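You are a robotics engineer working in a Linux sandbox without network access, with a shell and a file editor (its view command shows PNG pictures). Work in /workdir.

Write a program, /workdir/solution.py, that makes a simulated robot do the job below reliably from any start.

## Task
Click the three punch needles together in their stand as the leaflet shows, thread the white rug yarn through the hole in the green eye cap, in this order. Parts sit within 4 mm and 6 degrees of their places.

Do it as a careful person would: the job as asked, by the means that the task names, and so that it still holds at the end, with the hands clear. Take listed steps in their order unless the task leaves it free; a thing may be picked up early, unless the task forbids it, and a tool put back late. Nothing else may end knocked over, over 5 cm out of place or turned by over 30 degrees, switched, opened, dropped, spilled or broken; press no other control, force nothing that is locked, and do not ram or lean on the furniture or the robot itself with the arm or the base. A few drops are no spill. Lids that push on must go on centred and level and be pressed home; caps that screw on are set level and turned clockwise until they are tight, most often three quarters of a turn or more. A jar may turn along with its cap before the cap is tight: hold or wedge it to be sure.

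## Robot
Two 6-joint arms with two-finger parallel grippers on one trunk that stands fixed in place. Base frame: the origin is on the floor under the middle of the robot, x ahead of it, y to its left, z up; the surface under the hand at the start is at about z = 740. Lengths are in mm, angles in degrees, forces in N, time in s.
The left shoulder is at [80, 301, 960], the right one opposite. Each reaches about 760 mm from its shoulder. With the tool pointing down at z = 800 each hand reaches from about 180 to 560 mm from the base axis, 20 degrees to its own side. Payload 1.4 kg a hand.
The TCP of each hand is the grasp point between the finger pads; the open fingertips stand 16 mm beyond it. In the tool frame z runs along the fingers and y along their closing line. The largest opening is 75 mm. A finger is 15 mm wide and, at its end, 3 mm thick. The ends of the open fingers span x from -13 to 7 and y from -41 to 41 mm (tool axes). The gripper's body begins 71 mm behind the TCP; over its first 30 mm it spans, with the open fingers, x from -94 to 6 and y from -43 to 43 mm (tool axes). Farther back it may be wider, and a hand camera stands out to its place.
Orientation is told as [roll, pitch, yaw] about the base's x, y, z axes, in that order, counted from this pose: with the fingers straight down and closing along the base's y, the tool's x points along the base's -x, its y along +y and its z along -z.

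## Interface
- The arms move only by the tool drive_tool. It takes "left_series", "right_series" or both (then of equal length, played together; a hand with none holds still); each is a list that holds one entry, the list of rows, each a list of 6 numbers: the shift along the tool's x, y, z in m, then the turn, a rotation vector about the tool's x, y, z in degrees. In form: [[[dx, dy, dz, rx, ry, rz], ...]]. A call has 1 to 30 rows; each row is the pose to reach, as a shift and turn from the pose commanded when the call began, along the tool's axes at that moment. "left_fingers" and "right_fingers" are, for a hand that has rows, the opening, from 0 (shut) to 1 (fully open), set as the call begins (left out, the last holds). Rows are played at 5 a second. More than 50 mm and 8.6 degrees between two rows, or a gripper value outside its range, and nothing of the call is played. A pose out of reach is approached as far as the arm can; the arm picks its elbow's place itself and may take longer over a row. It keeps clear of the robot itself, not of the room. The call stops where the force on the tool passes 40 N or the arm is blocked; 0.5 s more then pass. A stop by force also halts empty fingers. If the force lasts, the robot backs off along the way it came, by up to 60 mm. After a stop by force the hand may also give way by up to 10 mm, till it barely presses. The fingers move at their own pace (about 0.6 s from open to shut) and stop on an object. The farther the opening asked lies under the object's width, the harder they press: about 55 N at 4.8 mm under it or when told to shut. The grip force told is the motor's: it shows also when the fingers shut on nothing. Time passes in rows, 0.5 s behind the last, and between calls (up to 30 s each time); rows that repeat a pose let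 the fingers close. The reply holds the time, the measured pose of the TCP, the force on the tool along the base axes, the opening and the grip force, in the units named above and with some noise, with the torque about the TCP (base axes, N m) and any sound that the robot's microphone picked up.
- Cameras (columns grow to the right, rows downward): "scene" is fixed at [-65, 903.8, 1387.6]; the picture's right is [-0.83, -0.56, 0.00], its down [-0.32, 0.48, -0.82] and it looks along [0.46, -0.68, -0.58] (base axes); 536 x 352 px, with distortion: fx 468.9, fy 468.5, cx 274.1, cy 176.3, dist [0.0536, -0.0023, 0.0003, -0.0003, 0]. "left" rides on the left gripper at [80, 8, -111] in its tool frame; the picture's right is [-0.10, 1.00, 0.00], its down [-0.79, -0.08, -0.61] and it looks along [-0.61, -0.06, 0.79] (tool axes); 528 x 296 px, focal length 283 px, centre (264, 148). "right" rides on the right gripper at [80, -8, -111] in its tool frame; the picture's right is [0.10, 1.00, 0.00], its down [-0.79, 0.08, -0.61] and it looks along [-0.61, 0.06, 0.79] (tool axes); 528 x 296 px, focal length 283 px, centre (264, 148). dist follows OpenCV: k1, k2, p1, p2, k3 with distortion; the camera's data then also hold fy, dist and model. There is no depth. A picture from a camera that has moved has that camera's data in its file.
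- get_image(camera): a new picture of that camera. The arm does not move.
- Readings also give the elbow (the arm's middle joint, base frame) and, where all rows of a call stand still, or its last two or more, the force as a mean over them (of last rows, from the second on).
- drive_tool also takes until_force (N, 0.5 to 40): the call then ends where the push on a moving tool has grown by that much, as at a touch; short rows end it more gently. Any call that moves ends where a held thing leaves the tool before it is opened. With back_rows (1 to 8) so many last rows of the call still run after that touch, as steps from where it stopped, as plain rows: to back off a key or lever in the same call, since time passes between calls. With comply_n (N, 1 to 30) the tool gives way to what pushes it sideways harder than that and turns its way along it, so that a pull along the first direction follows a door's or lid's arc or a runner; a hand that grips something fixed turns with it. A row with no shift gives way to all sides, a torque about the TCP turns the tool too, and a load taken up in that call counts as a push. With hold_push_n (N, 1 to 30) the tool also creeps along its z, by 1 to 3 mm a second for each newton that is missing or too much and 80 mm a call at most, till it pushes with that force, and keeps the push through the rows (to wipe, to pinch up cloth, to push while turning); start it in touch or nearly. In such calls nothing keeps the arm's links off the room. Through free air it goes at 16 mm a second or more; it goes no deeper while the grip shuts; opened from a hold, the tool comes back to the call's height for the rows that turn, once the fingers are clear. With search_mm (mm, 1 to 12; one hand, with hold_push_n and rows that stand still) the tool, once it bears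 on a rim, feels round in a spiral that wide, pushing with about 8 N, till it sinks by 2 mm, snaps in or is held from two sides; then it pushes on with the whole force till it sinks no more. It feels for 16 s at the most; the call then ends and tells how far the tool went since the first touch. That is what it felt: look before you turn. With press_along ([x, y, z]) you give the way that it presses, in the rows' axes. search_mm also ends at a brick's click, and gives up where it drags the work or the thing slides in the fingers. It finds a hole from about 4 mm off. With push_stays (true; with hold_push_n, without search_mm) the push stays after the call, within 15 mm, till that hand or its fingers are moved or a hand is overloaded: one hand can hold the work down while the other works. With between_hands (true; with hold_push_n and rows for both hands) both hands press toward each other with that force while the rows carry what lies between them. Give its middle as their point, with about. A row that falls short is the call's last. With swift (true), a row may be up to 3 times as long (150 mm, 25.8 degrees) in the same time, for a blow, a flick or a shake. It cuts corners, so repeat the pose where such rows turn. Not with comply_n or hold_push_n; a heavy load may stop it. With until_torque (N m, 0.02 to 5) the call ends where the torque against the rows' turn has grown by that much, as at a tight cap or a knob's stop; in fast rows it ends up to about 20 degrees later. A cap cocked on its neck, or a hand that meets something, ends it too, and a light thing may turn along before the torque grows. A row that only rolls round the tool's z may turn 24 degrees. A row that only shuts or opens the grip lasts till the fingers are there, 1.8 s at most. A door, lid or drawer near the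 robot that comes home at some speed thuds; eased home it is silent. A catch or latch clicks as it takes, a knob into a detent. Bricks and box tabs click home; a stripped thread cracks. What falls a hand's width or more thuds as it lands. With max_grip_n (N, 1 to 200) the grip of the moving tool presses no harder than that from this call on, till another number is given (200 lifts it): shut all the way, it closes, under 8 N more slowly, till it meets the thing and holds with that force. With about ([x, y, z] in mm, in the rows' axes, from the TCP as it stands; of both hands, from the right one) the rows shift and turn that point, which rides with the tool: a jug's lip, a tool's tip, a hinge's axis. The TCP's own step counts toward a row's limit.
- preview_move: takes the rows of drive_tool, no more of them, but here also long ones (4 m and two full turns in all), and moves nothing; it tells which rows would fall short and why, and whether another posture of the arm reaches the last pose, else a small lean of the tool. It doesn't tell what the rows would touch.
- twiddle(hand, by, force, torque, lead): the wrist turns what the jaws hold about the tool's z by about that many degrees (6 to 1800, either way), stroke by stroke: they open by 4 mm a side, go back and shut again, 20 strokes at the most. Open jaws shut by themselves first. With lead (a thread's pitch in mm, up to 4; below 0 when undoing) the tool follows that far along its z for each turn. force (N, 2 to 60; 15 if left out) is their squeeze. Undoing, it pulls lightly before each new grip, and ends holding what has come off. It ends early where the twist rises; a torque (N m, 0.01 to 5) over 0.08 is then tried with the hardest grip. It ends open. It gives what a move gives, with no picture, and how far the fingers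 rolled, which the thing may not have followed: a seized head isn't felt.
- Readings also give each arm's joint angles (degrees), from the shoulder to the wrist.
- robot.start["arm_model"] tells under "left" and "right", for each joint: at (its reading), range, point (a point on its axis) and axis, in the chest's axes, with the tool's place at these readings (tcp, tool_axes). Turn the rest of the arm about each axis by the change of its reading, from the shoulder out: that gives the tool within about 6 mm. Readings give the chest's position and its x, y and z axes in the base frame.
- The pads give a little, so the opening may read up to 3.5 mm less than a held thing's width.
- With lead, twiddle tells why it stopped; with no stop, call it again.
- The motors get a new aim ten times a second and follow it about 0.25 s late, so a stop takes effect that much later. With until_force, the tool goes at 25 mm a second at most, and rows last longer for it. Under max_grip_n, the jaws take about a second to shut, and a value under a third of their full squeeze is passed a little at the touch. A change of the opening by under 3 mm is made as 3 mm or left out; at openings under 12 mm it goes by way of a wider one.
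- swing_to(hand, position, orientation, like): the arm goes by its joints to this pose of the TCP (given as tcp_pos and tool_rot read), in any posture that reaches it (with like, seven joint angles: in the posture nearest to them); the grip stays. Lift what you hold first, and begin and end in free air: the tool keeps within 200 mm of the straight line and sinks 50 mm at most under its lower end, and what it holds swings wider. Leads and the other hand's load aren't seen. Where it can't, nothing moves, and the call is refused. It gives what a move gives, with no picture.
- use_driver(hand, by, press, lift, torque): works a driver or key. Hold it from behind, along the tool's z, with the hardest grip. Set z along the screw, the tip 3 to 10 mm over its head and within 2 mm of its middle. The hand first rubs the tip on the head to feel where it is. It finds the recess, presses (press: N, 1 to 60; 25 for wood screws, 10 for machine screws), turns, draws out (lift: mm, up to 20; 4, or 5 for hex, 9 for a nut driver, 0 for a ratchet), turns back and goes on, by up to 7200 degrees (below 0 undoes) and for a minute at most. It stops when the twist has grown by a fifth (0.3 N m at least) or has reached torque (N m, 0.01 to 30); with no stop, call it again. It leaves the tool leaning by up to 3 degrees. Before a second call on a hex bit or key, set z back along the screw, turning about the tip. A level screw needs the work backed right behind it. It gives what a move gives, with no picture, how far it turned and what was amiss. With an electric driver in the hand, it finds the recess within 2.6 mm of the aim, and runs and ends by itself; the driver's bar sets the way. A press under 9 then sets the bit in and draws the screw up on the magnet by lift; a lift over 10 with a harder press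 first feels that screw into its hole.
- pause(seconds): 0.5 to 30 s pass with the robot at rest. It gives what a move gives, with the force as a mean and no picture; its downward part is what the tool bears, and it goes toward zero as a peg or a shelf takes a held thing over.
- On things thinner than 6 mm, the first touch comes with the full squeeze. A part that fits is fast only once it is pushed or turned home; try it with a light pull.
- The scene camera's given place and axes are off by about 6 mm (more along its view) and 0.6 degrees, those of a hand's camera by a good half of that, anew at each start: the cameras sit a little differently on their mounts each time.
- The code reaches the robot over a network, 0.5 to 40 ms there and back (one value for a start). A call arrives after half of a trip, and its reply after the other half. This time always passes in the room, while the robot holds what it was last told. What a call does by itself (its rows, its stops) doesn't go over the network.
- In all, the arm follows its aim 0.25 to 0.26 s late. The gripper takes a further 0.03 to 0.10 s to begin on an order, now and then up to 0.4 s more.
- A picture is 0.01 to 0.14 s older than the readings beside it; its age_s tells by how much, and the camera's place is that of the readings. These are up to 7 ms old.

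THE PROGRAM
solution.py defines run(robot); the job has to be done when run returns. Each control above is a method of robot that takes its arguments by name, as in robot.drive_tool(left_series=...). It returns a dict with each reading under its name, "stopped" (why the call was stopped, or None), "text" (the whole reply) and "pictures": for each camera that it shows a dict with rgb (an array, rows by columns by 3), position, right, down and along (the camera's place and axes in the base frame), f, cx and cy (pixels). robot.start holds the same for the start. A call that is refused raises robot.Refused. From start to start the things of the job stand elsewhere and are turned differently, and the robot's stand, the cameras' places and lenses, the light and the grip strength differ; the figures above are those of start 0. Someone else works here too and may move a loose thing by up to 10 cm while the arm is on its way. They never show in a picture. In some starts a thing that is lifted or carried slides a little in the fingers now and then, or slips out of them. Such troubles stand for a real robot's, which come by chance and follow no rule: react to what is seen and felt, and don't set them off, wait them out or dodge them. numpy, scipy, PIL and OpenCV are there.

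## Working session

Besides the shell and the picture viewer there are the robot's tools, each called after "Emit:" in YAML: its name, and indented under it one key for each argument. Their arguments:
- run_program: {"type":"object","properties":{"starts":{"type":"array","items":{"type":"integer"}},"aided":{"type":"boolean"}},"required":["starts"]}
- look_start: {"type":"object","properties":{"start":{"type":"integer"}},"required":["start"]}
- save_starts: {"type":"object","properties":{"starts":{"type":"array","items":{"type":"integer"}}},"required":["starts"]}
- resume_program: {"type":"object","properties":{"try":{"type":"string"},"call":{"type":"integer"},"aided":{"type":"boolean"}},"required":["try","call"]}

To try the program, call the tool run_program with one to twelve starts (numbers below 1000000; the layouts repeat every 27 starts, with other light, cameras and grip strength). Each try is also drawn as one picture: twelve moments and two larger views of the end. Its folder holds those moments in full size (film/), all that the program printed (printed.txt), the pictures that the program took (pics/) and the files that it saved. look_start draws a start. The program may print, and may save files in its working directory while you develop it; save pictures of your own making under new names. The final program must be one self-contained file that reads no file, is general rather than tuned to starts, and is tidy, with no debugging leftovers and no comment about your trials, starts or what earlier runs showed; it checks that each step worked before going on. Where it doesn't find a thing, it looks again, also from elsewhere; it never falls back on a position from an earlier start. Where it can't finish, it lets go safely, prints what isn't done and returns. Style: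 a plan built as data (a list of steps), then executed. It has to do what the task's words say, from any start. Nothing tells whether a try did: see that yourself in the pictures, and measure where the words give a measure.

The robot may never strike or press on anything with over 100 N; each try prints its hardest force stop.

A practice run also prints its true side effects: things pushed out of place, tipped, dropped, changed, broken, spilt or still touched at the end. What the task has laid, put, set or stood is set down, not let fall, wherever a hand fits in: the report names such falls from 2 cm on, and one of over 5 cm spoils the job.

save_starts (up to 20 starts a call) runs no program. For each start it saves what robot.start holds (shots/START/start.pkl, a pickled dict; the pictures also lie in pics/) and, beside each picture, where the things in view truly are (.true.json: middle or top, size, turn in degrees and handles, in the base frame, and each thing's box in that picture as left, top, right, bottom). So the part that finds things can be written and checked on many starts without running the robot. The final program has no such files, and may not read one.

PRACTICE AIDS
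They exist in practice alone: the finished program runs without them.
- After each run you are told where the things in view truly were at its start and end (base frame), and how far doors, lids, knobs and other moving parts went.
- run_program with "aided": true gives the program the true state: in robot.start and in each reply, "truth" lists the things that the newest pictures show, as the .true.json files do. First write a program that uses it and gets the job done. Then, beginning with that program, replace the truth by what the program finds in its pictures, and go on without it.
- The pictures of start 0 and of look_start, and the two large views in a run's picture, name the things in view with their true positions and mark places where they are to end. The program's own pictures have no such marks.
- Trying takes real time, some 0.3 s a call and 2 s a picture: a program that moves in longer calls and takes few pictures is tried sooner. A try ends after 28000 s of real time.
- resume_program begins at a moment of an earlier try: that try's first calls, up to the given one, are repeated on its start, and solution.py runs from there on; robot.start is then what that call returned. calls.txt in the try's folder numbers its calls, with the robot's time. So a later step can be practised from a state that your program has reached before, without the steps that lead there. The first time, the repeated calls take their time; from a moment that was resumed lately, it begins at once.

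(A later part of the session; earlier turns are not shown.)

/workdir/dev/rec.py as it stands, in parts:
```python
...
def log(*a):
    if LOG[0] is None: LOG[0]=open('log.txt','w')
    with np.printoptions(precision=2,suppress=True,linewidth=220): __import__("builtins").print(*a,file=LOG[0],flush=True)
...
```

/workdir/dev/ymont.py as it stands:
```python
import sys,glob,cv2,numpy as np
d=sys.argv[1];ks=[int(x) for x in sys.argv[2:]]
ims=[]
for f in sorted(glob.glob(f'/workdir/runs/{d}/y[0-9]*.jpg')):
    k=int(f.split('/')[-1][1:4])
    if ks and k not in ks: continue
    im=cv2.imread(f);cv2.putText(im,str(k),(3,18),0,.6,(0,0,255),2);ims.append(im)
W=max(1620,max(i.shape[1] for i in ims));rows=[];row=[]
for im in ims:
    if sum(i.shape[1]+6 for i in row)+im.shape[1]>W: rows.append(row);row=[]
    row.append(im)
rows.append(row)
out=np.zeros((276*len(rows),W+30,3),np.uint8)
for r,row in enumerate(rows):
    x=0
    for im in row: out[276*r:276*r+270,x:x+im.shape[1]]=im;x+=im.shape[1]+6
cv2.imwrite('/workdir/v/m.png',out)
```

Emit:
run_program:
  starts: [109,116,122,110,121,126,128,133,118,123,134,124]
  aided: true

```text
start 109: the program ran to its end; ended at 2130 s after 1214 calls; force stops 0; side effects: none; picture: runs/041_start109/film.png
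truly, at the start (base frame, mm): needle stand middle [450.0, 218.0, 763.0], turned -7.0 degrees; red needle point middle [506.0, 464.0, 748.0], turned 131.0 degrees; blue needle point middle [653.0, 502.0, 748.0], turned 6.0 degrees; green needle point middle [425.0, 331.0, 748.0], turned 66.0 degrees; red needle handle middle [442.0, -5.0, 753.0], turned -88.0 degrees; red eye cap middle [371.0, 445.0, 753.0], turned -154.0 degrees; blue needle handle middle [707.0, 165.0, 753.0], turned 87.0 degrees; blue eye cap middle [675.0, 244.0, 753.0], turned -30.0 degrees; green needle handle middle [431.0, 66.0, 753.0], turned -24.0 degrees; green eye cap middle [417.0, 433.0, 753.0], turned 177.0 degrees; white rug yarn middle [657.0, -64.0, 742.0]; handle rest middle [531.0, 0.0, 750.0], turned -90.0 degrees; point block middle [614.0, 413.0, 760.0], turned -94.0 degrees
truly, at the end (base frame, mm): needle stand middle [450.0, 218.0, 763.0], turned -7.0 degrees; red needle point middle [376.0, 235.0, 784.0], turned 174.0 degrees; blue needle point middle [451.0, 226.0, 782.0], turned -46.0 degrees; red needle handle middle [376.0, 235.0, 845.0], turned -112.0 degrees; red eye cap middle [376.0, 235.0, 896.0], turned 172.0 degrees; blue needle handle middle [451.0, 226.0, 845.0], turned 97.0 degrees; blue eye cap middle [451.0, 226.0, 896.0], turned -6.0 degrees; green needle handle middle [526.0, 216.0, 845.0], turned 111.0 degrees; green eye cap middle [526.0, 216.0, 896.0], turned 173.0 degrees; white rug yarn middle [581.0, 130.0, 789.0]
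END calls 1214 cpu 303 fails 4 left 0 []

start 116: the program ran to its end; ended at 1614 s after 920 calls; force stops 0; side effects: none; picture: runs/041_start116/film.png
truly, at the start (base frame, mm): needle stand middle [342.0, 175.0, 763.0], turned 76.0 degrees; red needle point middle [695.0, 449.0, 748.0], turned -86.0 degrees; blue needle point middle [565.0, 529.0, 748.0], turned 50.0 degrees; green needle point middle [459.0, 296.0, 748.0], turned -35.0 degrees; red needle handle middle [695.0, 63.0, 753.0], turned 80.0 degrees; red eye cap middle [353.0, 449.0, 753.0], turned -96.0 degrees; blue needle handle middle [585.0, 171.0, 753.0], turned 5.0 degrees; blue eye cap middle [486.0, 466.0, 753.0], turned 155.0 degrees; green needle handle middle [507.0, 90.0, 753.0], turned -55.0 degrees; green eye cap middle [411.0, 433.0, 753.0], turned -110.0 degrees; white rug yarn middle [612.0, -120.0, 742.0]; handle rest middle [481.0, -50.0, 750.0], turned -90.0 degrees; point block middle [588.0, 399.0, 760.0], turned -88.0 degrees
truly, at the end (base frame, mm): needle stand middle [342.0, 175.0, 763.0], turned 76.0 degrees; red needle handle middle [317.0, 104.0, 845.0], turned 11.0 degrees; red eye cap middle [317.0, 104.0, 896.0], turned 76.0 degrees; blue needle handle middle [334.0, 177.0, 845.0], turned -120.0 degrees; blue eye cap middle [334.0, 177.0, 896.0], turned -103.0 degrees; green needle handle middle [352.0, 249.0, 845.0], turned 154.0 degrees; green eye cap middle [352.0, 249.0, 896.0], turned 75.0 degrees; white rug yarn middle [484.0, 120.0, 784.0]
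END calls 920 cpu 221 fails 1 left 0 []

start 122: the program ran to its end; ended at 2705 s after 1477 calls; force stops 0; side effects: none; picture: runs/041_start122/film.png
truly, at the start (base frame, mm): needle stand middle [517.0, 127.0, 763.0], turned 1.0 degrees; red needle point middle [686.0, 212.0, 748.0], turned -144.0 degrees; blue needle point middle [450.0, 301.0, 748.0], turned 145.0 degrees; green needle point middle [721.0, 421.0, 748.0], turned 136.0 degrees; red needle handle middle [397.0, 50.0, 753.0], turned 65.0 degrees; red eye cap middle [605.0, 25.0, 753.0], turned -16.0 degrees; blue needle handle middle [424.0, -255.0, 753.0], turned 21.0 degrees; blue eye cap middle [424.0, 234.0, 753.0], turned -21.0 degrees; green needle handle middle [412.0, -199.0, 753.0], turned -145.0 degrees; green eye cap middle [504.0, 549.0, 753.0], turned 44.0 degrees; white rug yarn middle [667.0, -137.0, 756.0]; handle rest middle [495.0, -133.0, 750.0], turned -98.0 degrees; point block middle [581.0, 355.0, 760.0], turned -90.0 degrees
truly, at the end (base frame, mm): needle stand middle [517.0, 127.0, 763.0], turned 1.0 degrees; red needle point middle [443.0, 134.0, 784.0], turned -169.0 degrees; blue needle point middle [517.0, 136.0, 782.0], turned 51.0 degrees; green needle point middle [592.0, 136.0, 781.0], turned 105.0 degrees; red needle handle middle [443.0, 134.0, 845.0], turned -160.0 degrees; red eye cap middle [443.0, 134.0, 896.0], turned -2.0 degrees; blue needle handle middle [517.0, 136.0, 845.0], turned 139.0 degrees; blue eye cap middle [517.0, 136.0, 896.0], turned -70.0 degrees; green needle handle middle [592.0, 136.0, 845.0], turned -164.0 degrees; green eye cap middle [592.0, 136.0, 896.0], turned 0.0 degrees; white rug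 yarn middle [526.0, 190.0, 758.0]
   ~~^^^^^^^^^^^
  File "solution.py", line 3468, in execute
    step.action(cell, *step.arguments)
    ~~~~~~~~~~~^^^^^^^^^^^^^^^^^^^^^^^
  File "solution.py", line 3635, in call
    if cell.robot.n>CAP: raise RuntimeError('cap')
                         ^^^^^^^^^^^^^^^^^^^^^^^^^
RuntimeError: cap

END calls 1477 cpu 366 fails 6 left 8 ['take the end of the yarn']

start 110: the program ran to its end; ended at 1787 s after 1030 calls; force stops 0; side effects: none; picture: runs/041_start110/film.png
truly, at the start (base frame, mm): needle stand middle [460.0, 79.0, 763.0], turned -1.0 degrees; red needle point middle [567.0, 187.0, 748.0], turned -150.0 degrees; blue needle point middle [594.0, 211.0, 748.0], turned 149.0 degrees; green needle point middle [652.0, 135.0, 748.0], turned 105.0 degrees; red needle handle middle [463.0, -75.0, 753.0], turned 180.0 degrees; red eye cap middle [509.0, 267.0, 753.0], turned 21.0 degrees; blue needle handle middle [647.0, 43.0, 753.0], turned 60.0 degrees; blue eye cap middle [447.0, 410.0, 753.0], turned 101.0 degrees; green needle handle middle [438.0, -164.0, 753.0], turned -40.0 degrees; green eye cap middle [419.0, 291.0, 753.0], turned 167.0 degrees; white rug yarn middle [625.0, -180.0, 742.0]; handle rest middle [531.0, -100.0, 750.0], turned -90.0 degrees; point block middle [581.0, 355.0, 760.0], turned -90.0 degrees
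truly, at the end (base frame, mm): needle stand middle [460.0, 79.0, 763.0], turned -1.0 degrees; red needle point middle [386.0, 88.0, 784.0], turned -83.0 degrees; blue needle point middle [460.0, 87.0, 782.0], turned 94.0 degrees; green needle point middle [536.0, 85.0, 781.0], turned 66.0 degrees; red needle handle middle [386.0, 88.0, 845.0], turned -172.0 degrees; red eye cap middle [386.0, 88.0, 896.0], turned 0.0 degrees; blue needle handle middle [460.0, 87.0, 845.0], turned -130.0 degrees; blue eye cap middle [460.0, 87.0, 896.0], turned -2.0 degrees; green needle handle middle [536.0, 85.0, 845.0], turned 156.0 degrees; green eye cap middle [536.0, 85.0, 896.0], turned 176.0 degrees; white rug yarn middle [588.0, -18.0, 784.0]
END calls 1030 cpu 200 fails 1 left 0 []

start 121: the program ran to its end; ended at 1696 s after 974 calls; force stops 0; side effects: none; picture: runs/041_start121/film.png
truly, at the start (base frame, mm): needle stand middle [489.0, 185.0, 763.0], turned -18.0 degrees; red needle point middle [606.0, 441.0, 748.0], turned 143.0 degrees; blue needle point middle [434.0, 386.0, 748.0], turned 107.0 degrees; green needle point middle [491.0, 568.0, 748.0], turned 140.0 degrees; red needle handle middle [364.0, -13.0, 753.0], turned -176.0 degrees; red eye cap middle [349.0, 422.0, 753.0], turned -62.0 degrees; blue needle handle middle [393.0, 27.0, 753.0], turned 157.0 degrees; blue eye cap middle [614.0, 340.0, 753.0], turned 156.0 degrees; green needle handle middle [437.0, -98.0, 753.0], turned 160.0 degrees; green eye cap middle [406.0, 567.0, 753.0], turned 113.0 degrees; white rug yarn middle [561.0, -117.0, 742.0]; handle rest middle [487.0, -48.0, 750.0], turned -80.0 degrees; point block middle [495.0, 426.0, 760.0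], turned -100.0 degrees; rug wool skein middle [654.0, -151.0, 775.0], turned -92.0 degrees
truly, at the end (base frame, mm): needle stand middle [489.0, 185.0, 763.0], turned -18.0 degrees; red needle point middle [420.0, 215.0, 784.0], turned 109.0 degrees; blue needle point middle [491.0, 193.0, 782.0], turned 50.0 degrees; green needle point middle [564.0, 171.0, 781.0], turned 131.0 degrees; red needle handle middle [420.0, 215.0, 845.0], turned 135.0 degrees; red eye cap middle [420.0, 215.0, 896.0], turned -16.0 degrees; blue needle handle middle [491.0, 193.0, 845.0], turned 10.0 degrees; blue eye cap middle [491.0, 193.0, 896.0], turned 163.0 degrees; green needle handle middle [564.0, 171.0, 845.0], turned 46.0 degrees; green eye cap middle [564.0, 171.0, 896.0], turned -17.0 degrees; white rug yarn middle [594.0, 96.0, 789.0]; point block middle [495.0, 426.0, 760.0], turned -100.0 degrees
END calls 974 cpu 220 fails 1 left 0 []

start 126: the program ran to its end; ended at 1431 s after 881 calls; force stops 0; side effects: none; picture: runs/041_start126/film.png
truly, at the start (base frame, mm): needle stand middle [496.0, 230.0, 763.0], turned -90.0 degrees; red needle point middle [487.0, 520.0, 748.0], turned -148.0 degrees; blue needle point middle [420.0, 160.0, 748.0], turned -84.0 degrees; green needle point middle [311.0, 526.0, 748.0], turned 117.0 degrees; red needle handle middle [380.0, 212.0, 753.0], turned -79.0 degrees; red eye cap middle [592.0, 484.0, 753.0], turned 109.0 degrees; blue needle handle middle [405.0, 5.0, 753.0], turned -62.0 degrees; blue eye cap middle [261.0, 232.0, 753.0], turned -23.0 degrees; green needle handle middle [600.0, 129.0, 753.0], turned 140.0 degrees; green eye cap middle [358.0, 295.0, 753.0], turned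 3.0 degrees; white rug yarn middle [583.0, -57.0, 744.0]; handle rest middle [488.0, -17.0, 750.0], turned -78.0 degrees; point block middle [531.0, 455.0, 760.0], turned -90.0 degrees; rug wool skein middle [629.0, -71.0, 777.0], turned -104.0 degrees
truly, at the end (base frame, mm): needle stand middle [496.0, 230.0, 763.0], turned -90.0 degrees; red needle point middle [504.0, 305.0, 784.0], turned -41.0 degrees; red needle handle middle [504.0, 305.0, 845.0], turned 82.0 degrees; red eye cap middle [504.0, 305.0, 896.0], turned 91.0 degrees; blue needle handle middle [503.0, 230.0, 845.0], turned 158.0 degrees; blue eye cap middle [503.0, 230.0, 896.0], turned -89.0 degrees; green needle handle middle [504.0, 155.0, 845.0], turned 116.0 degrees; green eye cap middle [504.0, 155.0, 896.0], turned 89.0 degrees; white rug yarn middle [567.0, 73.0, 783.0]; point block middle [531.0, 455.0, 760.0], turned -90.0 degrees
END calls 881 cpu 173 fails 1 left 0 []

start 128: the program ran to its end; ended at 1598 s after 952 calls; force stops 0; side effects: none; picture: runs/041_start128/film.png
truly, at the start (base frame, mm): needle stand middle [398.0, 307.0, 763.0], turned 17.0 degrees; red needle point middle [497.0, 487.0, 765.0], turned -90.0 degrees; blue needle point middle [571.0, 163.0, 748.0], turned 156.0 degrees; green needle point middle [392.0, 567.0, 748.0], turned -107.0 degrees; red needle handle middle [502.0, 118.0, 758.0], turned 10.0 degrees; red eye cap middle [613.0, 435.0, 753.0], turned 131.0 degrees; blue needle handle middle [401.0, -64.0, 753.0], turned -56.0 degrees; blue eye cap middle [416.0, 500.0, 753.0], turned -141.0 degrees; green needle handle middle [408.0, 69.0, 759.0], turned 121.0 degrees; green eye cap middle [681.0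, 152.0, 753.0], turned 117.0 degrees; white rug yarn middle [588.0, -42.0, 744.0]; handle rest middle [474.0, 23.0, 750.0], turned -92.0 degrees; point block middle [531.0, 505.0, 760.0], turned -90.0 degrees; rug wool skein middle [623.0, -24.0, 777.0], turned -141.0 degrees
truly, at the end (base frame, mm): needle stand middle [398.0, 307.0, 763.0], turned 17.0 degrees; green needle point middle [467.0, 336.0, 781.0], turned -180.0 degrees; red needle handle middle [323.0, 293.0, 845.0], turned 10.0 degrees; red eye cap middle [323.0, 293.0, 896.0], turned -162.0 degrees; blue needle handle middle [396.0, 314.0, 845.0], turned 104.0 degrees; blue eye cap middle [396.0, 314.0, 896.0], turned 16.0 degrees; green needle handle middle [467.0, 336.0, 845.0], turned -79.0 degrees; green eye cap middle [467.0, 336.0, 896.0], turned -163.0 degrees; white rug yarn middle [558.0, 195.0, 783.0]; point block middle [531.0, 505.0, 760.0], turned -90.0 degrees
END calls 952 cpu 174 fails 2 left 0 []

start 133: the program ran to its end; ended at 2485 s after 1360 calls; force stops 0; side effects: none; picture: runs/041_start133/film.png
truly, at the start (base frame, mm): needle stand middle [496.0, 280.0, 763.0], turned -90.0 degrees; red needle point middle [573.0, 512.0, 748.0], turned 9.0 degrees; blue needle point middle [607.0, 235.0, 748.0], turned 124.0 degrees; green needle point middle [607.0, 424.0, 748.0], turned 45.0 degrees; red needle handle middle [410.0, 188.0, 753.0], turned -15.0 degrees; red eye cap middle [406.0, 331.0, 753.0], turned 24.0 degrees; blue needle handle middle [402.0, 19.0, 753.0], turned -118.0 degrees; blue eye cap middle [336.0, 487.0, 753.0], turned 111.0 degrees; green needle handle middle [615.0, 157.0, 753.0], turned -79.0 degrees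; green eye cap middle [421.0, 529.0, 753.0], turned -129.0 degrees; white rug yarn middle [645.0, 44.0, 742.0]; handle rest middle [481.0, 50.0, 750.0], turned -90.0 degrees; point block middle [531.0, 505.0, 760.0], turned -90.0 degrees
truly, at the end (base frame, mm): needle stand middle [496.0, 280.0, 763.0], turned -90.0 degrees; red needle point middle [504.0, 355.0, 784.0], turned -52.0 degrees; blue needle point middle [504.0, 279.0, 782.0], turned 78.0 degrees; red needle handle middle [504.0, 355.0, 845.0], turned 129.0 degrees; red eye cap middle [504.0, 355.0, 896.0], turned 91.0 degrees; blue needle handle middle [504.0, 279.0, 845.0], turned -96.0 degrees; blue eye cap middle [504.0, 279.0, 896.0], turned 111.0 degrees; green needle handle middle [504.0, 205.0, 845.0], turned 67.0 degrees; green eye cap middle [504.0, 205.0, 896.0], turned -18.0 degrees; white rug yarn middle [506.0, 210.0, 811.0]; handle rest middle [481.0, 50.0, 750.0], turned -90.0 degrees; rug wool skein middle [644.0, 70.0, 775.0], turned -42.0 degrees; point block middle [531.0, 505.0, 760.0], turned -90.0 degrees; needle leaflet middle [815.0, 329.0, 873.0], turned -94.0 degrees
ry: r=fn(*a,**k)
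           ~~^^^^^^^^
  File "solution.py", line 3332, in draw_yarn
    square_eye(cell, EYED)
    ~~~~~~~~~~^^^^^^^^^^^^
  File "solution.py", line 3635, in call
    if cell.robot.n>CAP: raise RuntimeError('cap')
                         ^^^^^^^^^^^^^^^^^^^^^^^^^
RuntimeError: cap

END calls 1360 cpu 319 fails 3 left 6 ['draw the yarn through the green eye']

start 118: the program ran to its end; ended at 2423 s after 1352 calls; force stops 0; side effects: rug yarn is still touched; picture: runs/041_start118/film.png
truly, at the start (base frame, mm): needle stand middle [422.0, 63.0, 763.0], turned 162.0 degrees; red needle point middle [629.0, 37.0, 748.0], turned -20.0 degrees; blue needle point middle [546.0, 327.0, 748.0], turned 105.0 degrees; green needle point middle [499.0, 294.0, 748.0], turned 149.0 degrees; red needle handle middle [619.0, -101.0, 753.0], turned -128.0 degrees; red eye cap middle [682.0, 302.0, 753.0], turned 70.0 degrees; blue needle handle middle [467.0, -214.0, 753.0], turned -112.0 degrees; blue eye cap middle [397.0, 391.0, 753.0], turned 172.0 degrees; green needle handle middle [443.0, -306.0, 753.0], turned 144.0 degrees; green eye cap middle [568.0, -75.0, 753.0], turned 128.0 degrees; white rug yarn middle [590.0, -313.0, 746.0]; handle rest middle [531.0, -200.0, 750.0], turned -90.0 degrees; rug wool skein middle [620.0, -369.0, 776.0], turned -167.0 degrees; point block middle [553.0, 240.0, 760.0], turned -86.0 degrees
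truly, at the end (base frame, mm): needle stand middle [423.0, 63.0, 763.0], turned 162.0 degrees; red needle point middle [491.0, 33.0, 784.0], turned 47.0 degrees; green needle point middle [349.0, 78.0, 781.0], turned -6.0 degrees; red needle handle middle [491.0, 33.0, 845.0], turned -76.0 degrees; red eye cap middle [491.0, 33.0, 896.0], turned -16.0 degrees; blue eye cap middle [421.0, 56.0, 896.0], turned 164.0 degrees; green needle handle middle [349.0, 78.0, 845.0], turned -163.0 degrees; green eye cap middle [349.0, 78.0, 896.0], turned 162.0 degrees; white rug yarn middle [412.0, -6.0, 780.0]; handle rest middle [529.0, -199.0, 750.0], turned -90.0 degrees; rug wool skein middle [555.0, -80.0, 776.0], turned -45.0 degrees; point block middle [555.0, 203.0, 760.0], turned -88.0 degrees
   ~~^^^^^^^^^^^
  File "solution.py", line 3468, in execute
    step.action(cell, *step.arguments)
    ~~~~~~~~~~~^^^^^^^^^^^^^^^^^^^^^^^
  File "solution.py", line 3635, in call
    if cell.robot.n>CAP: raise RuntimeError('cap')
                         ^^^^^^^^^^^^^^^^^^^^^^^^^
RuntimeError: cap

END calls 1352 cpu 374 fails 5 left 7 ['push the yarn into the green eye']

start 123: the program ran to its end; ended at 1468 s after 907 calls; force stops 0; side effects: none; picture: runs/041_start123/film.png
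truly, at the start (base frame, mm): needle stand middle [546.0, 180.0, 763.0], turned -90.0 degrees; red needle point middle [628.0, 142.0, 748.0], turned -71.0 degrees; blue needle point middle [429.0, 278.0, 748.0], turned 29.0 degrees; green needle point middle [489.0, 380.0, 748.0], turned 50.0 degrees; red needle handle middle [406.0, 74.0, 753.0], turned -179.0 degrees; red eye cap middle [516.0, 464.0, 753.0], turned -171.0 degrees; blue needle handle middle [665.0, 316.0, 753.0], turned 37.0 degrees; blue eye cap middle [442.0, 315.0, 753.0], turned 172.0 degrees; green needle handle middle [633.0, 77.0, 753.0], turned -150.0 degrees; green eye cap middle [426.0, 130.0, 753.0], turned 170.0 degrees; white rug yarn middle [692.0, -179.0, 742.0]; handle rest middle [531.0, -50.0, 750.0], turned -90.0 degrees; point block middle [581.0, 405.0, 760.0], turned -90.0 degrees
truly, at the end (base frame, mm): needle stand middle [546.0, 180.0, 763.0], turned -90.0 degrees; red needle point middle [554.0, 254.0, 784.0], turned 53.0 degrees; red needle handle middle [554.0, 254.0, 845.0], turned 81.0 degrees; red eye cap middle [554.0, 254.0, 896.0], turned 91.0 degrees; blue needle handle middle [555.0, 180.0, 845.0], turned 173.0 degrees; blue eye cap middle [555.0, 180.0, 896.0], turned 91.0 degrees; green needle handle middle [554.0, 105.0, 845.0], turned 159.0 degrees; green eye cap middle [554.0, 105.0, 896.0], turned 90.0 degrees; white rug yarn middle [601.0, -2.0, 782.0]
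END calls 907 cpu 191 fails 0 left 0 []

start 134: the program ran to its end; ended at 1552 s after 948 calls; force stops 0; side effects: none; picture: runs/041_start134/film.png
truly, at the start (base frame, mm): needle stand middle [373.0, 335.0, 763.0], turned 83.0 degrees; red needle point middle [576.0, 456.0, 748.0], turned -105.0 degrees; blue needle point middle [329.0, 559.0, 748.0], turned 39.0 degrees; green needle point middle [289.0, 546.0, 748.0], turned 75.0 degrees; red needle handle middle [384.0, 17.0, 753.0], turned 28.0 degrees; red eye cap middle [478.0, 337.0, 753.0], turned 45.0 degrees; blue needle handle middle [299.0, 187.0, 753.0], turned 175.0 degrees; blue eye cap middle [388.0, 506.0, 753.0], turned 92.0 degrees; green needle handle middle [549.0, 170.0, 753.0], turned -78.0 degrees; green eye cap middle [503.0, 255.0, 753.0], turned -55.0 degrees; white rug yarn middle [649.0, 24.0, 742.0]; point block middle [498.0, 481.0, 760.0], turned -108.0 degrees; handle rest middle [495.0, 49.0, 750.0], turned -94.0 degrees
truly, at the end (base frame, mm): needle stand middle [373.0, 335.0, 763.0], turned 83.0 degrees; blue needle point middle [365.0, 335.0, 782.0], turned 159.0 degrees; green needle point middle [374.0, 410.0, 781.0], turned 65.0 degrees; red needle handle middle [356.0, 261.0, 845.0], turned -104.0 degrees; blue needle handle middle [365.0, 335.0, 845.0], turned 104.0 degrees; green needle handle middle [374.0, 410.0, 845.0], turned 130.0 degrees; green eye cap middle [374.0, 410.0, 896.0], turned 84.0 degrees; white rug yarn middle [524.0, 274.0, 785.0]; point block middle [498.0, 481.0, 760.0], turned -108.0 degrees
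END calls 948 cpu 186 fails 0 left 0 []

start 124: the program ran to its end; ended at 1681 s after 983 calls; force stops 0; side effects: none; picture: runs/041_start124/film.png
truly, at the start (base frame, mm): needle stand middle [494.0, 86.0, 763.0], turned -84.0 degrees; red needle point middle [350.0, 238.0, 748.0], turned 110.0 degrees; blue needle point middle [452.0, 345.0, 748.0], turned -146.0 degrees; green needle point middle [448.0, 241.0, 748.0], turned 134.0 degrees; red needle handle middle [452.0, -236.0, 759.0], turned 177.0 degrees; red eye cap middle [655.0, 38.0, 753.0], turned 109.0 degrees; blue needle handle middle [451.0, -122.0, 759.0], turned 156.0 degrees; blue eye cap middle [417.0, 415.0, 753.0], turned 31.0 degrees; green needle handle middle [368.0, 153.0, 753.0], turned 127.0 degrees; green eye cap middle [712.0, 451.0, 753.0], turned -7.0 degrees; white rug yarn middle [579.0, -307.0, 755.0]; handle rest middle [501.0, -158.0, 750.0], turned -96.0 degrees; point block middle [531.0, 305.0, 760.0], turned -90.0 degrees
truly, at the end (base frame, mm): needle stand middle [494.0, 86.0, 763.0], turned -84.0 degrees; red needle point middle [494.0, 162.0, 784.0], turned -92.0 degrees; red needle handle middle [494.0, 162.0, 845.0], turned -139.0 degrees; red eye cap middle [494.0, 162.0, 896.0], turned 95.0 degrees; blue needle handle middle [502.0, 86.0, 845.0], turned -136.0 degrees; blue eye cap middle [502.0, 86.0, 896.0], turned -83.0 degrees; green needle handle middle [510.0, 11.0, 845.0], turned 146.0 degrees; green eye cap middle [510.0, 11.0, 896.0], turned -85.0 degrees; white rug yarn middle [549.0, -147.0, 797.0]; point block middle [531.0, 305.0, 760.0], turned -90.0 degrees
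END calls 983 cpu 206 fails 1 left 0 []
```

```bash
cd /workdir; for s in 109 116 122 110 121 126 128 133 118 124; do echo "== $s"; grep -h -B3 "^PRINT" runs/041_start$s/log.txt | grep -E "PRINT" | cut -c1-150; grep -h ">take_yarn" runs/041_start$s/log.txt | head -1; done; cat dev/yl.sh
```

```text
== 109
PRINT Could not push the yarn into the green eye: the yarn does not go into the eye
PRINT Could not push the yarn into the green eye: the yarn does not go into the eye
PRINT Could not push the yarn into the green eye: the yarn does not go into the eye
PRINT Could not push the yarn into the green eye: the yarn does not go into the eye
>take_yarn [call 791]
== 116
PRINT Could not put the blue point in its place: the blue point is not where it should be
>take_yarn [call 745]
== 122
PRINT Could not put the blue point in its place: the blue point does not sit in the fingers as it did
PRINT Could not put the red point in its place: the red point does not go on
PRINT Could not push the yarn into the green eye: the yarn does not go into the eye
PRINT Could not push the yarn into the green eye: the yarn does not go into the eye
PRINT Could not draw the yarn through the green eye: the yarn is not in the eye
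PRINT Could not take the end of the yarn: the end of the yarn cannot be taken
>take_yarn [call 909]
== 110
PRINT Could not take the end of the yarn: the right arm cannot reach along that line
>take_yarn [call 807]
== 121
PRINT Could not see that the yarn stays in the green eye: the yarn has slid back
>take_yarn [call 712]
== 126
PRINT Could not put the green handle in its place: the fingers did not shut on the green handle
>take_yarn [call 751]
== 128
PRINT Could not put the green point in its place: the green point does not go on
PRINT Could not put the green point in its place: the green point is not where it should be
>take_yarn [call 794]
== 133
PRINT Could not look the table over: the stand is not to be found
PRINT Could not draw the yarn through the green eye: the yarn is not in the eye
PRINT Could not push the yarn into the green eye: the yarn does not go into the eye
>take_yarn [call 848]
== 118
PRINT Could not push the yarn into the green eye: the yarn does not go into the eye
PRINT Could not take the end of the yarn: the end of the yarn cannot be taken
PRINT Could not push the yarn into the green eye: the yarn does not go into the eye
PRINT Could not push the yarn into the green eye: the yarn does not go into the eye
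PRINT Could not push the yarn into the green eye: the yarn does not go into the eye
>take_yarn [call 802]
== 124
PRINT Could not put the green point in its place: the green point is not where it should be
>take_yarn [call 797]
#!/bin/bash
# yarn log: run, from line, to line
sed -n "${2:-1},${3:-9999}p" /workdir/runs/$1/log.txt | grep -v "^ *fingers\|checkpoint\|look [0-9]\|^ *pinch \|>read_eye\|>eye_error\|>plan_press\|^ *->" | sed 's/in eye frame/E/; s/\.0\b//g' | cut -c1-${4:-170}
```

View /workdir/runs/041_start122/film.png

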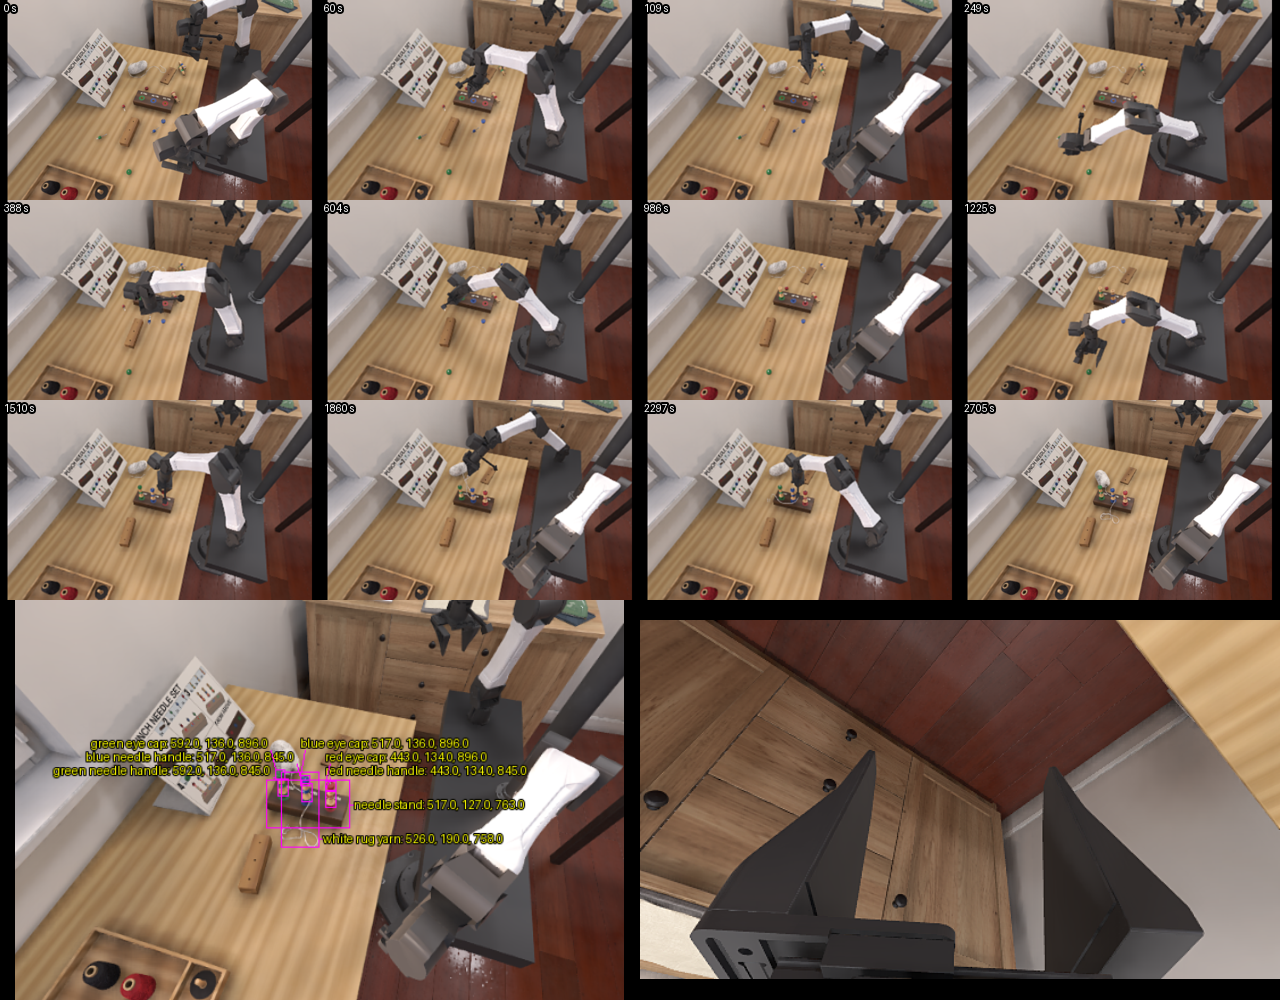

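```bash
cd /workdir; y(){ n=$(grep -n ">take_yarn" runs/$1/log.txt | head -1 | cut -d: -f1); dev/yl.sh $1 $n 9999 ${2:-150} | sed 's/capyaw/cy/; s/ tip \[.*//' | sed -E 's/held ([0-9]+) ([0-9]+mm) \[\[[^]]*\], \[[^]]*\], (\[[^]]*\])\]/held \1 \2 \3/' | grep -v "^     feed"; }; y 041_start122 170
```

```text
>take_yarn [call 909]
   feed left 0.18 ('in', 87)
   feed right 0.29 ('out', 82)
  >find_yarn [call 909]
   yarn end [ 585. -228.  742.] dir -24 len 486
  >pinch_yarn right out38 side1 [29. 16. -2.] s0.41 [call 914]
     held 251 36mm [18.7, 30.5, 21.6] E [[-41.3, -346.2, -109.5], [-54.3, -379, -108.3]] cy 1
     held 253 36mm [32.7, 14.6, 25.5] E [[-30.7, -335.9, -98.6], [-22.2, -370.3, -97.9]] cy 1
>feed_yarn [call 940]
   feed right 0 None
  >lay_yarn [call 940]
  TROUBLE the yarn does not go into the eye
PRINT Could not push the yarn into the green eye: the yarn does not go into the eye
>recover [call 946]
>take_yarn [call 948]
   feed left 0.11 ('in', 80)
   feed right 0.24 ('out', 76)
  >find_yarn [call 948]
   yarn end [368. -30. 742.] dir 169 len 159
  >pinch_yarn right out38 side1 [ 0.  0. -0.] s1.00 [call 951]
     held 257 40mm [45.7, 6.7, 14] E [[-187.2, -167.6, -113.7], [-224.9, -155.9, -113.6]] cy 1
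     held 259 40mm [45.5, 7.1, 14] E [[-188.6, -184.1, -105.6], [-226.1, -171.9, -105.6]] cy 1
>feed_yarn [call 977]
   feed right 0.31 ('out', 89)
   held 264 38mm [43.8, -0.7, 14.8] E [[-56.7, 1.5, 13.1], [-20.1, 0.7, 7.6]] cy 1
  >push_in [call 986]
   held 268 46mm [18.1, 25.7, 39] E [[-5.5, -2.3, 2.4], [0.2, 21.8, -24.9]] cy 0
   feed right 0.24 ('out', 83)
   held 274 38mm [36.6, 6.6, 36.4] E [[-54.8, -1.6, 5.8], [-27, 20.1, -6.4]] cy 1
   feed right 0.23 ('out', 85)
   held 279 40mm [36.8, 12.4, 34.8] E [[-53.6, -10.2, 12.3], [-19.3, -3.3, -1.8]] cy 1
   feed right 0.17 ('out', 87)
   held 284 38mm [36, 10.4, 36.4] E [[-55, -10.2, 11.8], [-20, 0.8, 5]] cy 1
  >push_in [call 1035]
   held 288 36mm [14.9, 31.6, 15.1] E [[-6.3, -3.5, 4], [4.7, -8.2, -27.5]] cy 1
   feed right 0.24 ('out', 84)
   held 294 16mm [17, 11.7, 12.7] E [[-54.8, -10.3, 8.5], [-45.2, -17.3, -1.9]] cy 1
   held 296 0mm [6.7, -0, 14] E [[-55.1, -11.2, 8.5], [-55.1, -11.2, 8.5]] cy 1
   held 298 0mm [6.7, -0, 14] E [[-55.1, -11.2, 8.5], [-55.1, -11.2, 8.5]] cy 1
  >lay_yarn [call 1072]
  TROUBLE the yarn does not go into the eye
PRINT Could not push the yarn into the green eye: the yarn does not go into the eye
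>recover [call 1079]
>take_yarn [call 1082]
   feed left 0.23 ('in', 88)
   feed right 0.26 ('out', 86)
  >find_yarn [call 1082]
   yarn end [429.  36. 742.] dir -168 len 51
  >pinch_yarn right out38 side1 [ 10. -20.   1.] s0.53 [call 1087]
     held 303 68mm [58.5, 2.6, -5.1] E [[-126.5, -81, -112.8], [-172.9, -100.7, -112.6]] cy 1
     held 305 66mm [59.5, 7.2, -5.5] E [[-123.2, -97.3, -105.9], [-172.6, -113, -105.5]] cy 1
  >lay_yarn [call 1113]
  >find_yarn [call 1118]
   yarn end [410. -20. 742.] dir -166 len 42
  >pinch_yarn right out32 side1 [ 7. -4. -1.] s0.75 [call 1121]
     held 309 30mm [33.2, 13.4, 12.1] E [[-154.9, -142, -110.1], [-180, -128.5, -109.8]] cy 1
     held 311 30mm [33.2, 13.5, 12.1] E [[-155.1, -158.7, -101.7], [-180.2, -145, -101.3]] cy 1
>feed_yarn [call 1149]
   feed right 0.12 ('out', 88)
   held 316 30mm [32.5, 10.5, 15.6] E [[-46, 0.9, 12.1], [-20.3, 2.2, 3.2]] cy 1
  >push_in [call 1159]
   held 320 28mm [29.6, 9.6, 23] E [[-3.8, 3.1, 1.7], [19.4, 10.8, -4.8]] cy 1
>draw_yarn [call 1176]
  >hand_over [call 1176]
     take left 0.26 [16. 11. -3.]
    >take_end left [call 1176]
    >leave_yarn right [call 1184]
     pull left 91 [ 88.   1. -44.]
    >leave_yarn left [call 1190]
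  >hanging_end [call 1194]
     through 326 None cy 0
     through 330 None cy 0
     through 331 None cy 0
     through 335 None cy 0
     through 336 None cy 0
    TROUBLE the yarn is not in the eye
  TROUBLE the yarn is not in the eye
PRINT Could not draw the yarn through the green eye: the yarn is not in the eye
>recover [call 1227]
>take_yarn [call 1229]
   feed left 0.23 ('in', 86)
   feed right 0.26 ('out', 78)
  >find_yarn [call 1229]
   yarn end [683. 157. 742.] dir 82 len 90
  >pinch_yarn left out38 side1 [ 14. -22.  -3.] s0.38 [call 1255]
     held 348 50mm [56.8, -4, -6.9] E [[-76.1, -92.9, -115], [-96.9, -48, -114.5]] cy 0
     held 350 52mm [58.1, -8.8, -7.4] E [[-64.2, -84, -104.5], [-90.3, -39.6, -104.2]] cy 0
  >lay_yarn [call 1277]
  >find_yarn [call 1285]
   yarn end [461.  40. 742.] dir 145 len 183
  >pinch_yarn right out38 side1 [-22. -19.  -3.] s0.42 [call 1292]
     held 355 68mm [61, 30.2, -5.5] E [[-101.9, -111.9, -111.7], [-151.2, -76.2, -109.8]] cy 0
     held 357 68mm [56.7, 38.5, -4] E [[-107.1, -129.5, -107.2], [-150.8, -86, -104.8]] cy 0
  >lay_yarn [call 1317]
  >find_yarn [call 1322]
  >pinch_yarn left out38 side1 [ 5. -9. -1.] s0.85 [call 1403]
     held 391 68mm [26.3, 51.1, 10.8] E [[-148.3, -106.4, -113.9], [-115, -64.1, -113.4]] cy 0
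     held 393 68mm [34.4, 53.9, 9.6] E [[-160.2, -114.4, -106.2], [-129, -63.8, -105.5]] cy 0
  >lay_yarn [call 1428]
  >find_yarn [call 1436]
   yarn end [643. 202. 742.] dir 89 len 39
  >pinch_yarn left out38 side1 [-30. -10.   1.] s0.55 [call 1445]
     held 400 68mm [-6.4, 18.5, 16.1] E [[-132.6, 68.3, -111.2], [-115, 85.9, -111.5]] cy 0
     held 402 58mm [-1.3, 7.3, 15.2] E [[-132.5, 84.9, -103.3], [-120.8, 91.6, -103.5]] cy 0
  >lay_yarn [call 1468]
  TROUBLE the end of the yarn cannot be taken
PRINT Could not take the end of the yarn: the end of the yarn cannot be taken
>recover [call 1476]
Traceback (most recent call last):
  File "solution.py", line 3668, in run
    else: real_run(robot)
          ~~~~~~~~^^^^^^^
  File "solution.py", line 3485, in run
    execute(cell, plan)
    ~~~~~~~^^^^^^^^^^^^
  File "solution.py", line 3640, in execute
    def execute(cell,plan): PLANNED[0]=plan;CELL[0]=cell;return ex(cell,plan)
                                                                ~~^^^^^^^^^^^
  File "solution.py", line 3468, in execute
    step.action(cell, *step.arguments)
    ~~~~~~~~~~~^^^^^^^^^^^^^^^^^^^^^^^
  File "solution.py", line 3635, in call
    if cell.robot.n>CAP: raise RuntimeError('cap')
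                         ^^^^^^^^^^^^^^^^^^^^^^^^^
RuntimeError: cap

END calls 1477 cpu 366 fails 6 left 8 ['take the end of the yarn']
```

```bash
cd /workdir; cat > dev/y.sh <<'E'
#!/bin/bash
n=$(grep -n ">take_yarn" /workdir/runs/$1/log.txt | head -1 | cut -d: -f1); /workdir/dev/yl.sh $1 $n 9999 ${2:-170} | sed 's/capyaw/cy/; s/ tip \[.*//' | sed -E 's/held ([0-9]+) ([0-9]+mm) \[\[[^]]*\], \[[^]]*\], (\[[^]]*\])\]/held \1 \2 \3/' | grep -v "^     feed\|>find_yarn\|TROUBLE\|>recover" | sed '/^Traceback/,$d'
E
chmod +x dev/y.sh; python3 dev/ymont.py 041_start122 251 253 257 264 268 274 279 284 288 294 316 320 326 330
```

```text
(no output)
```

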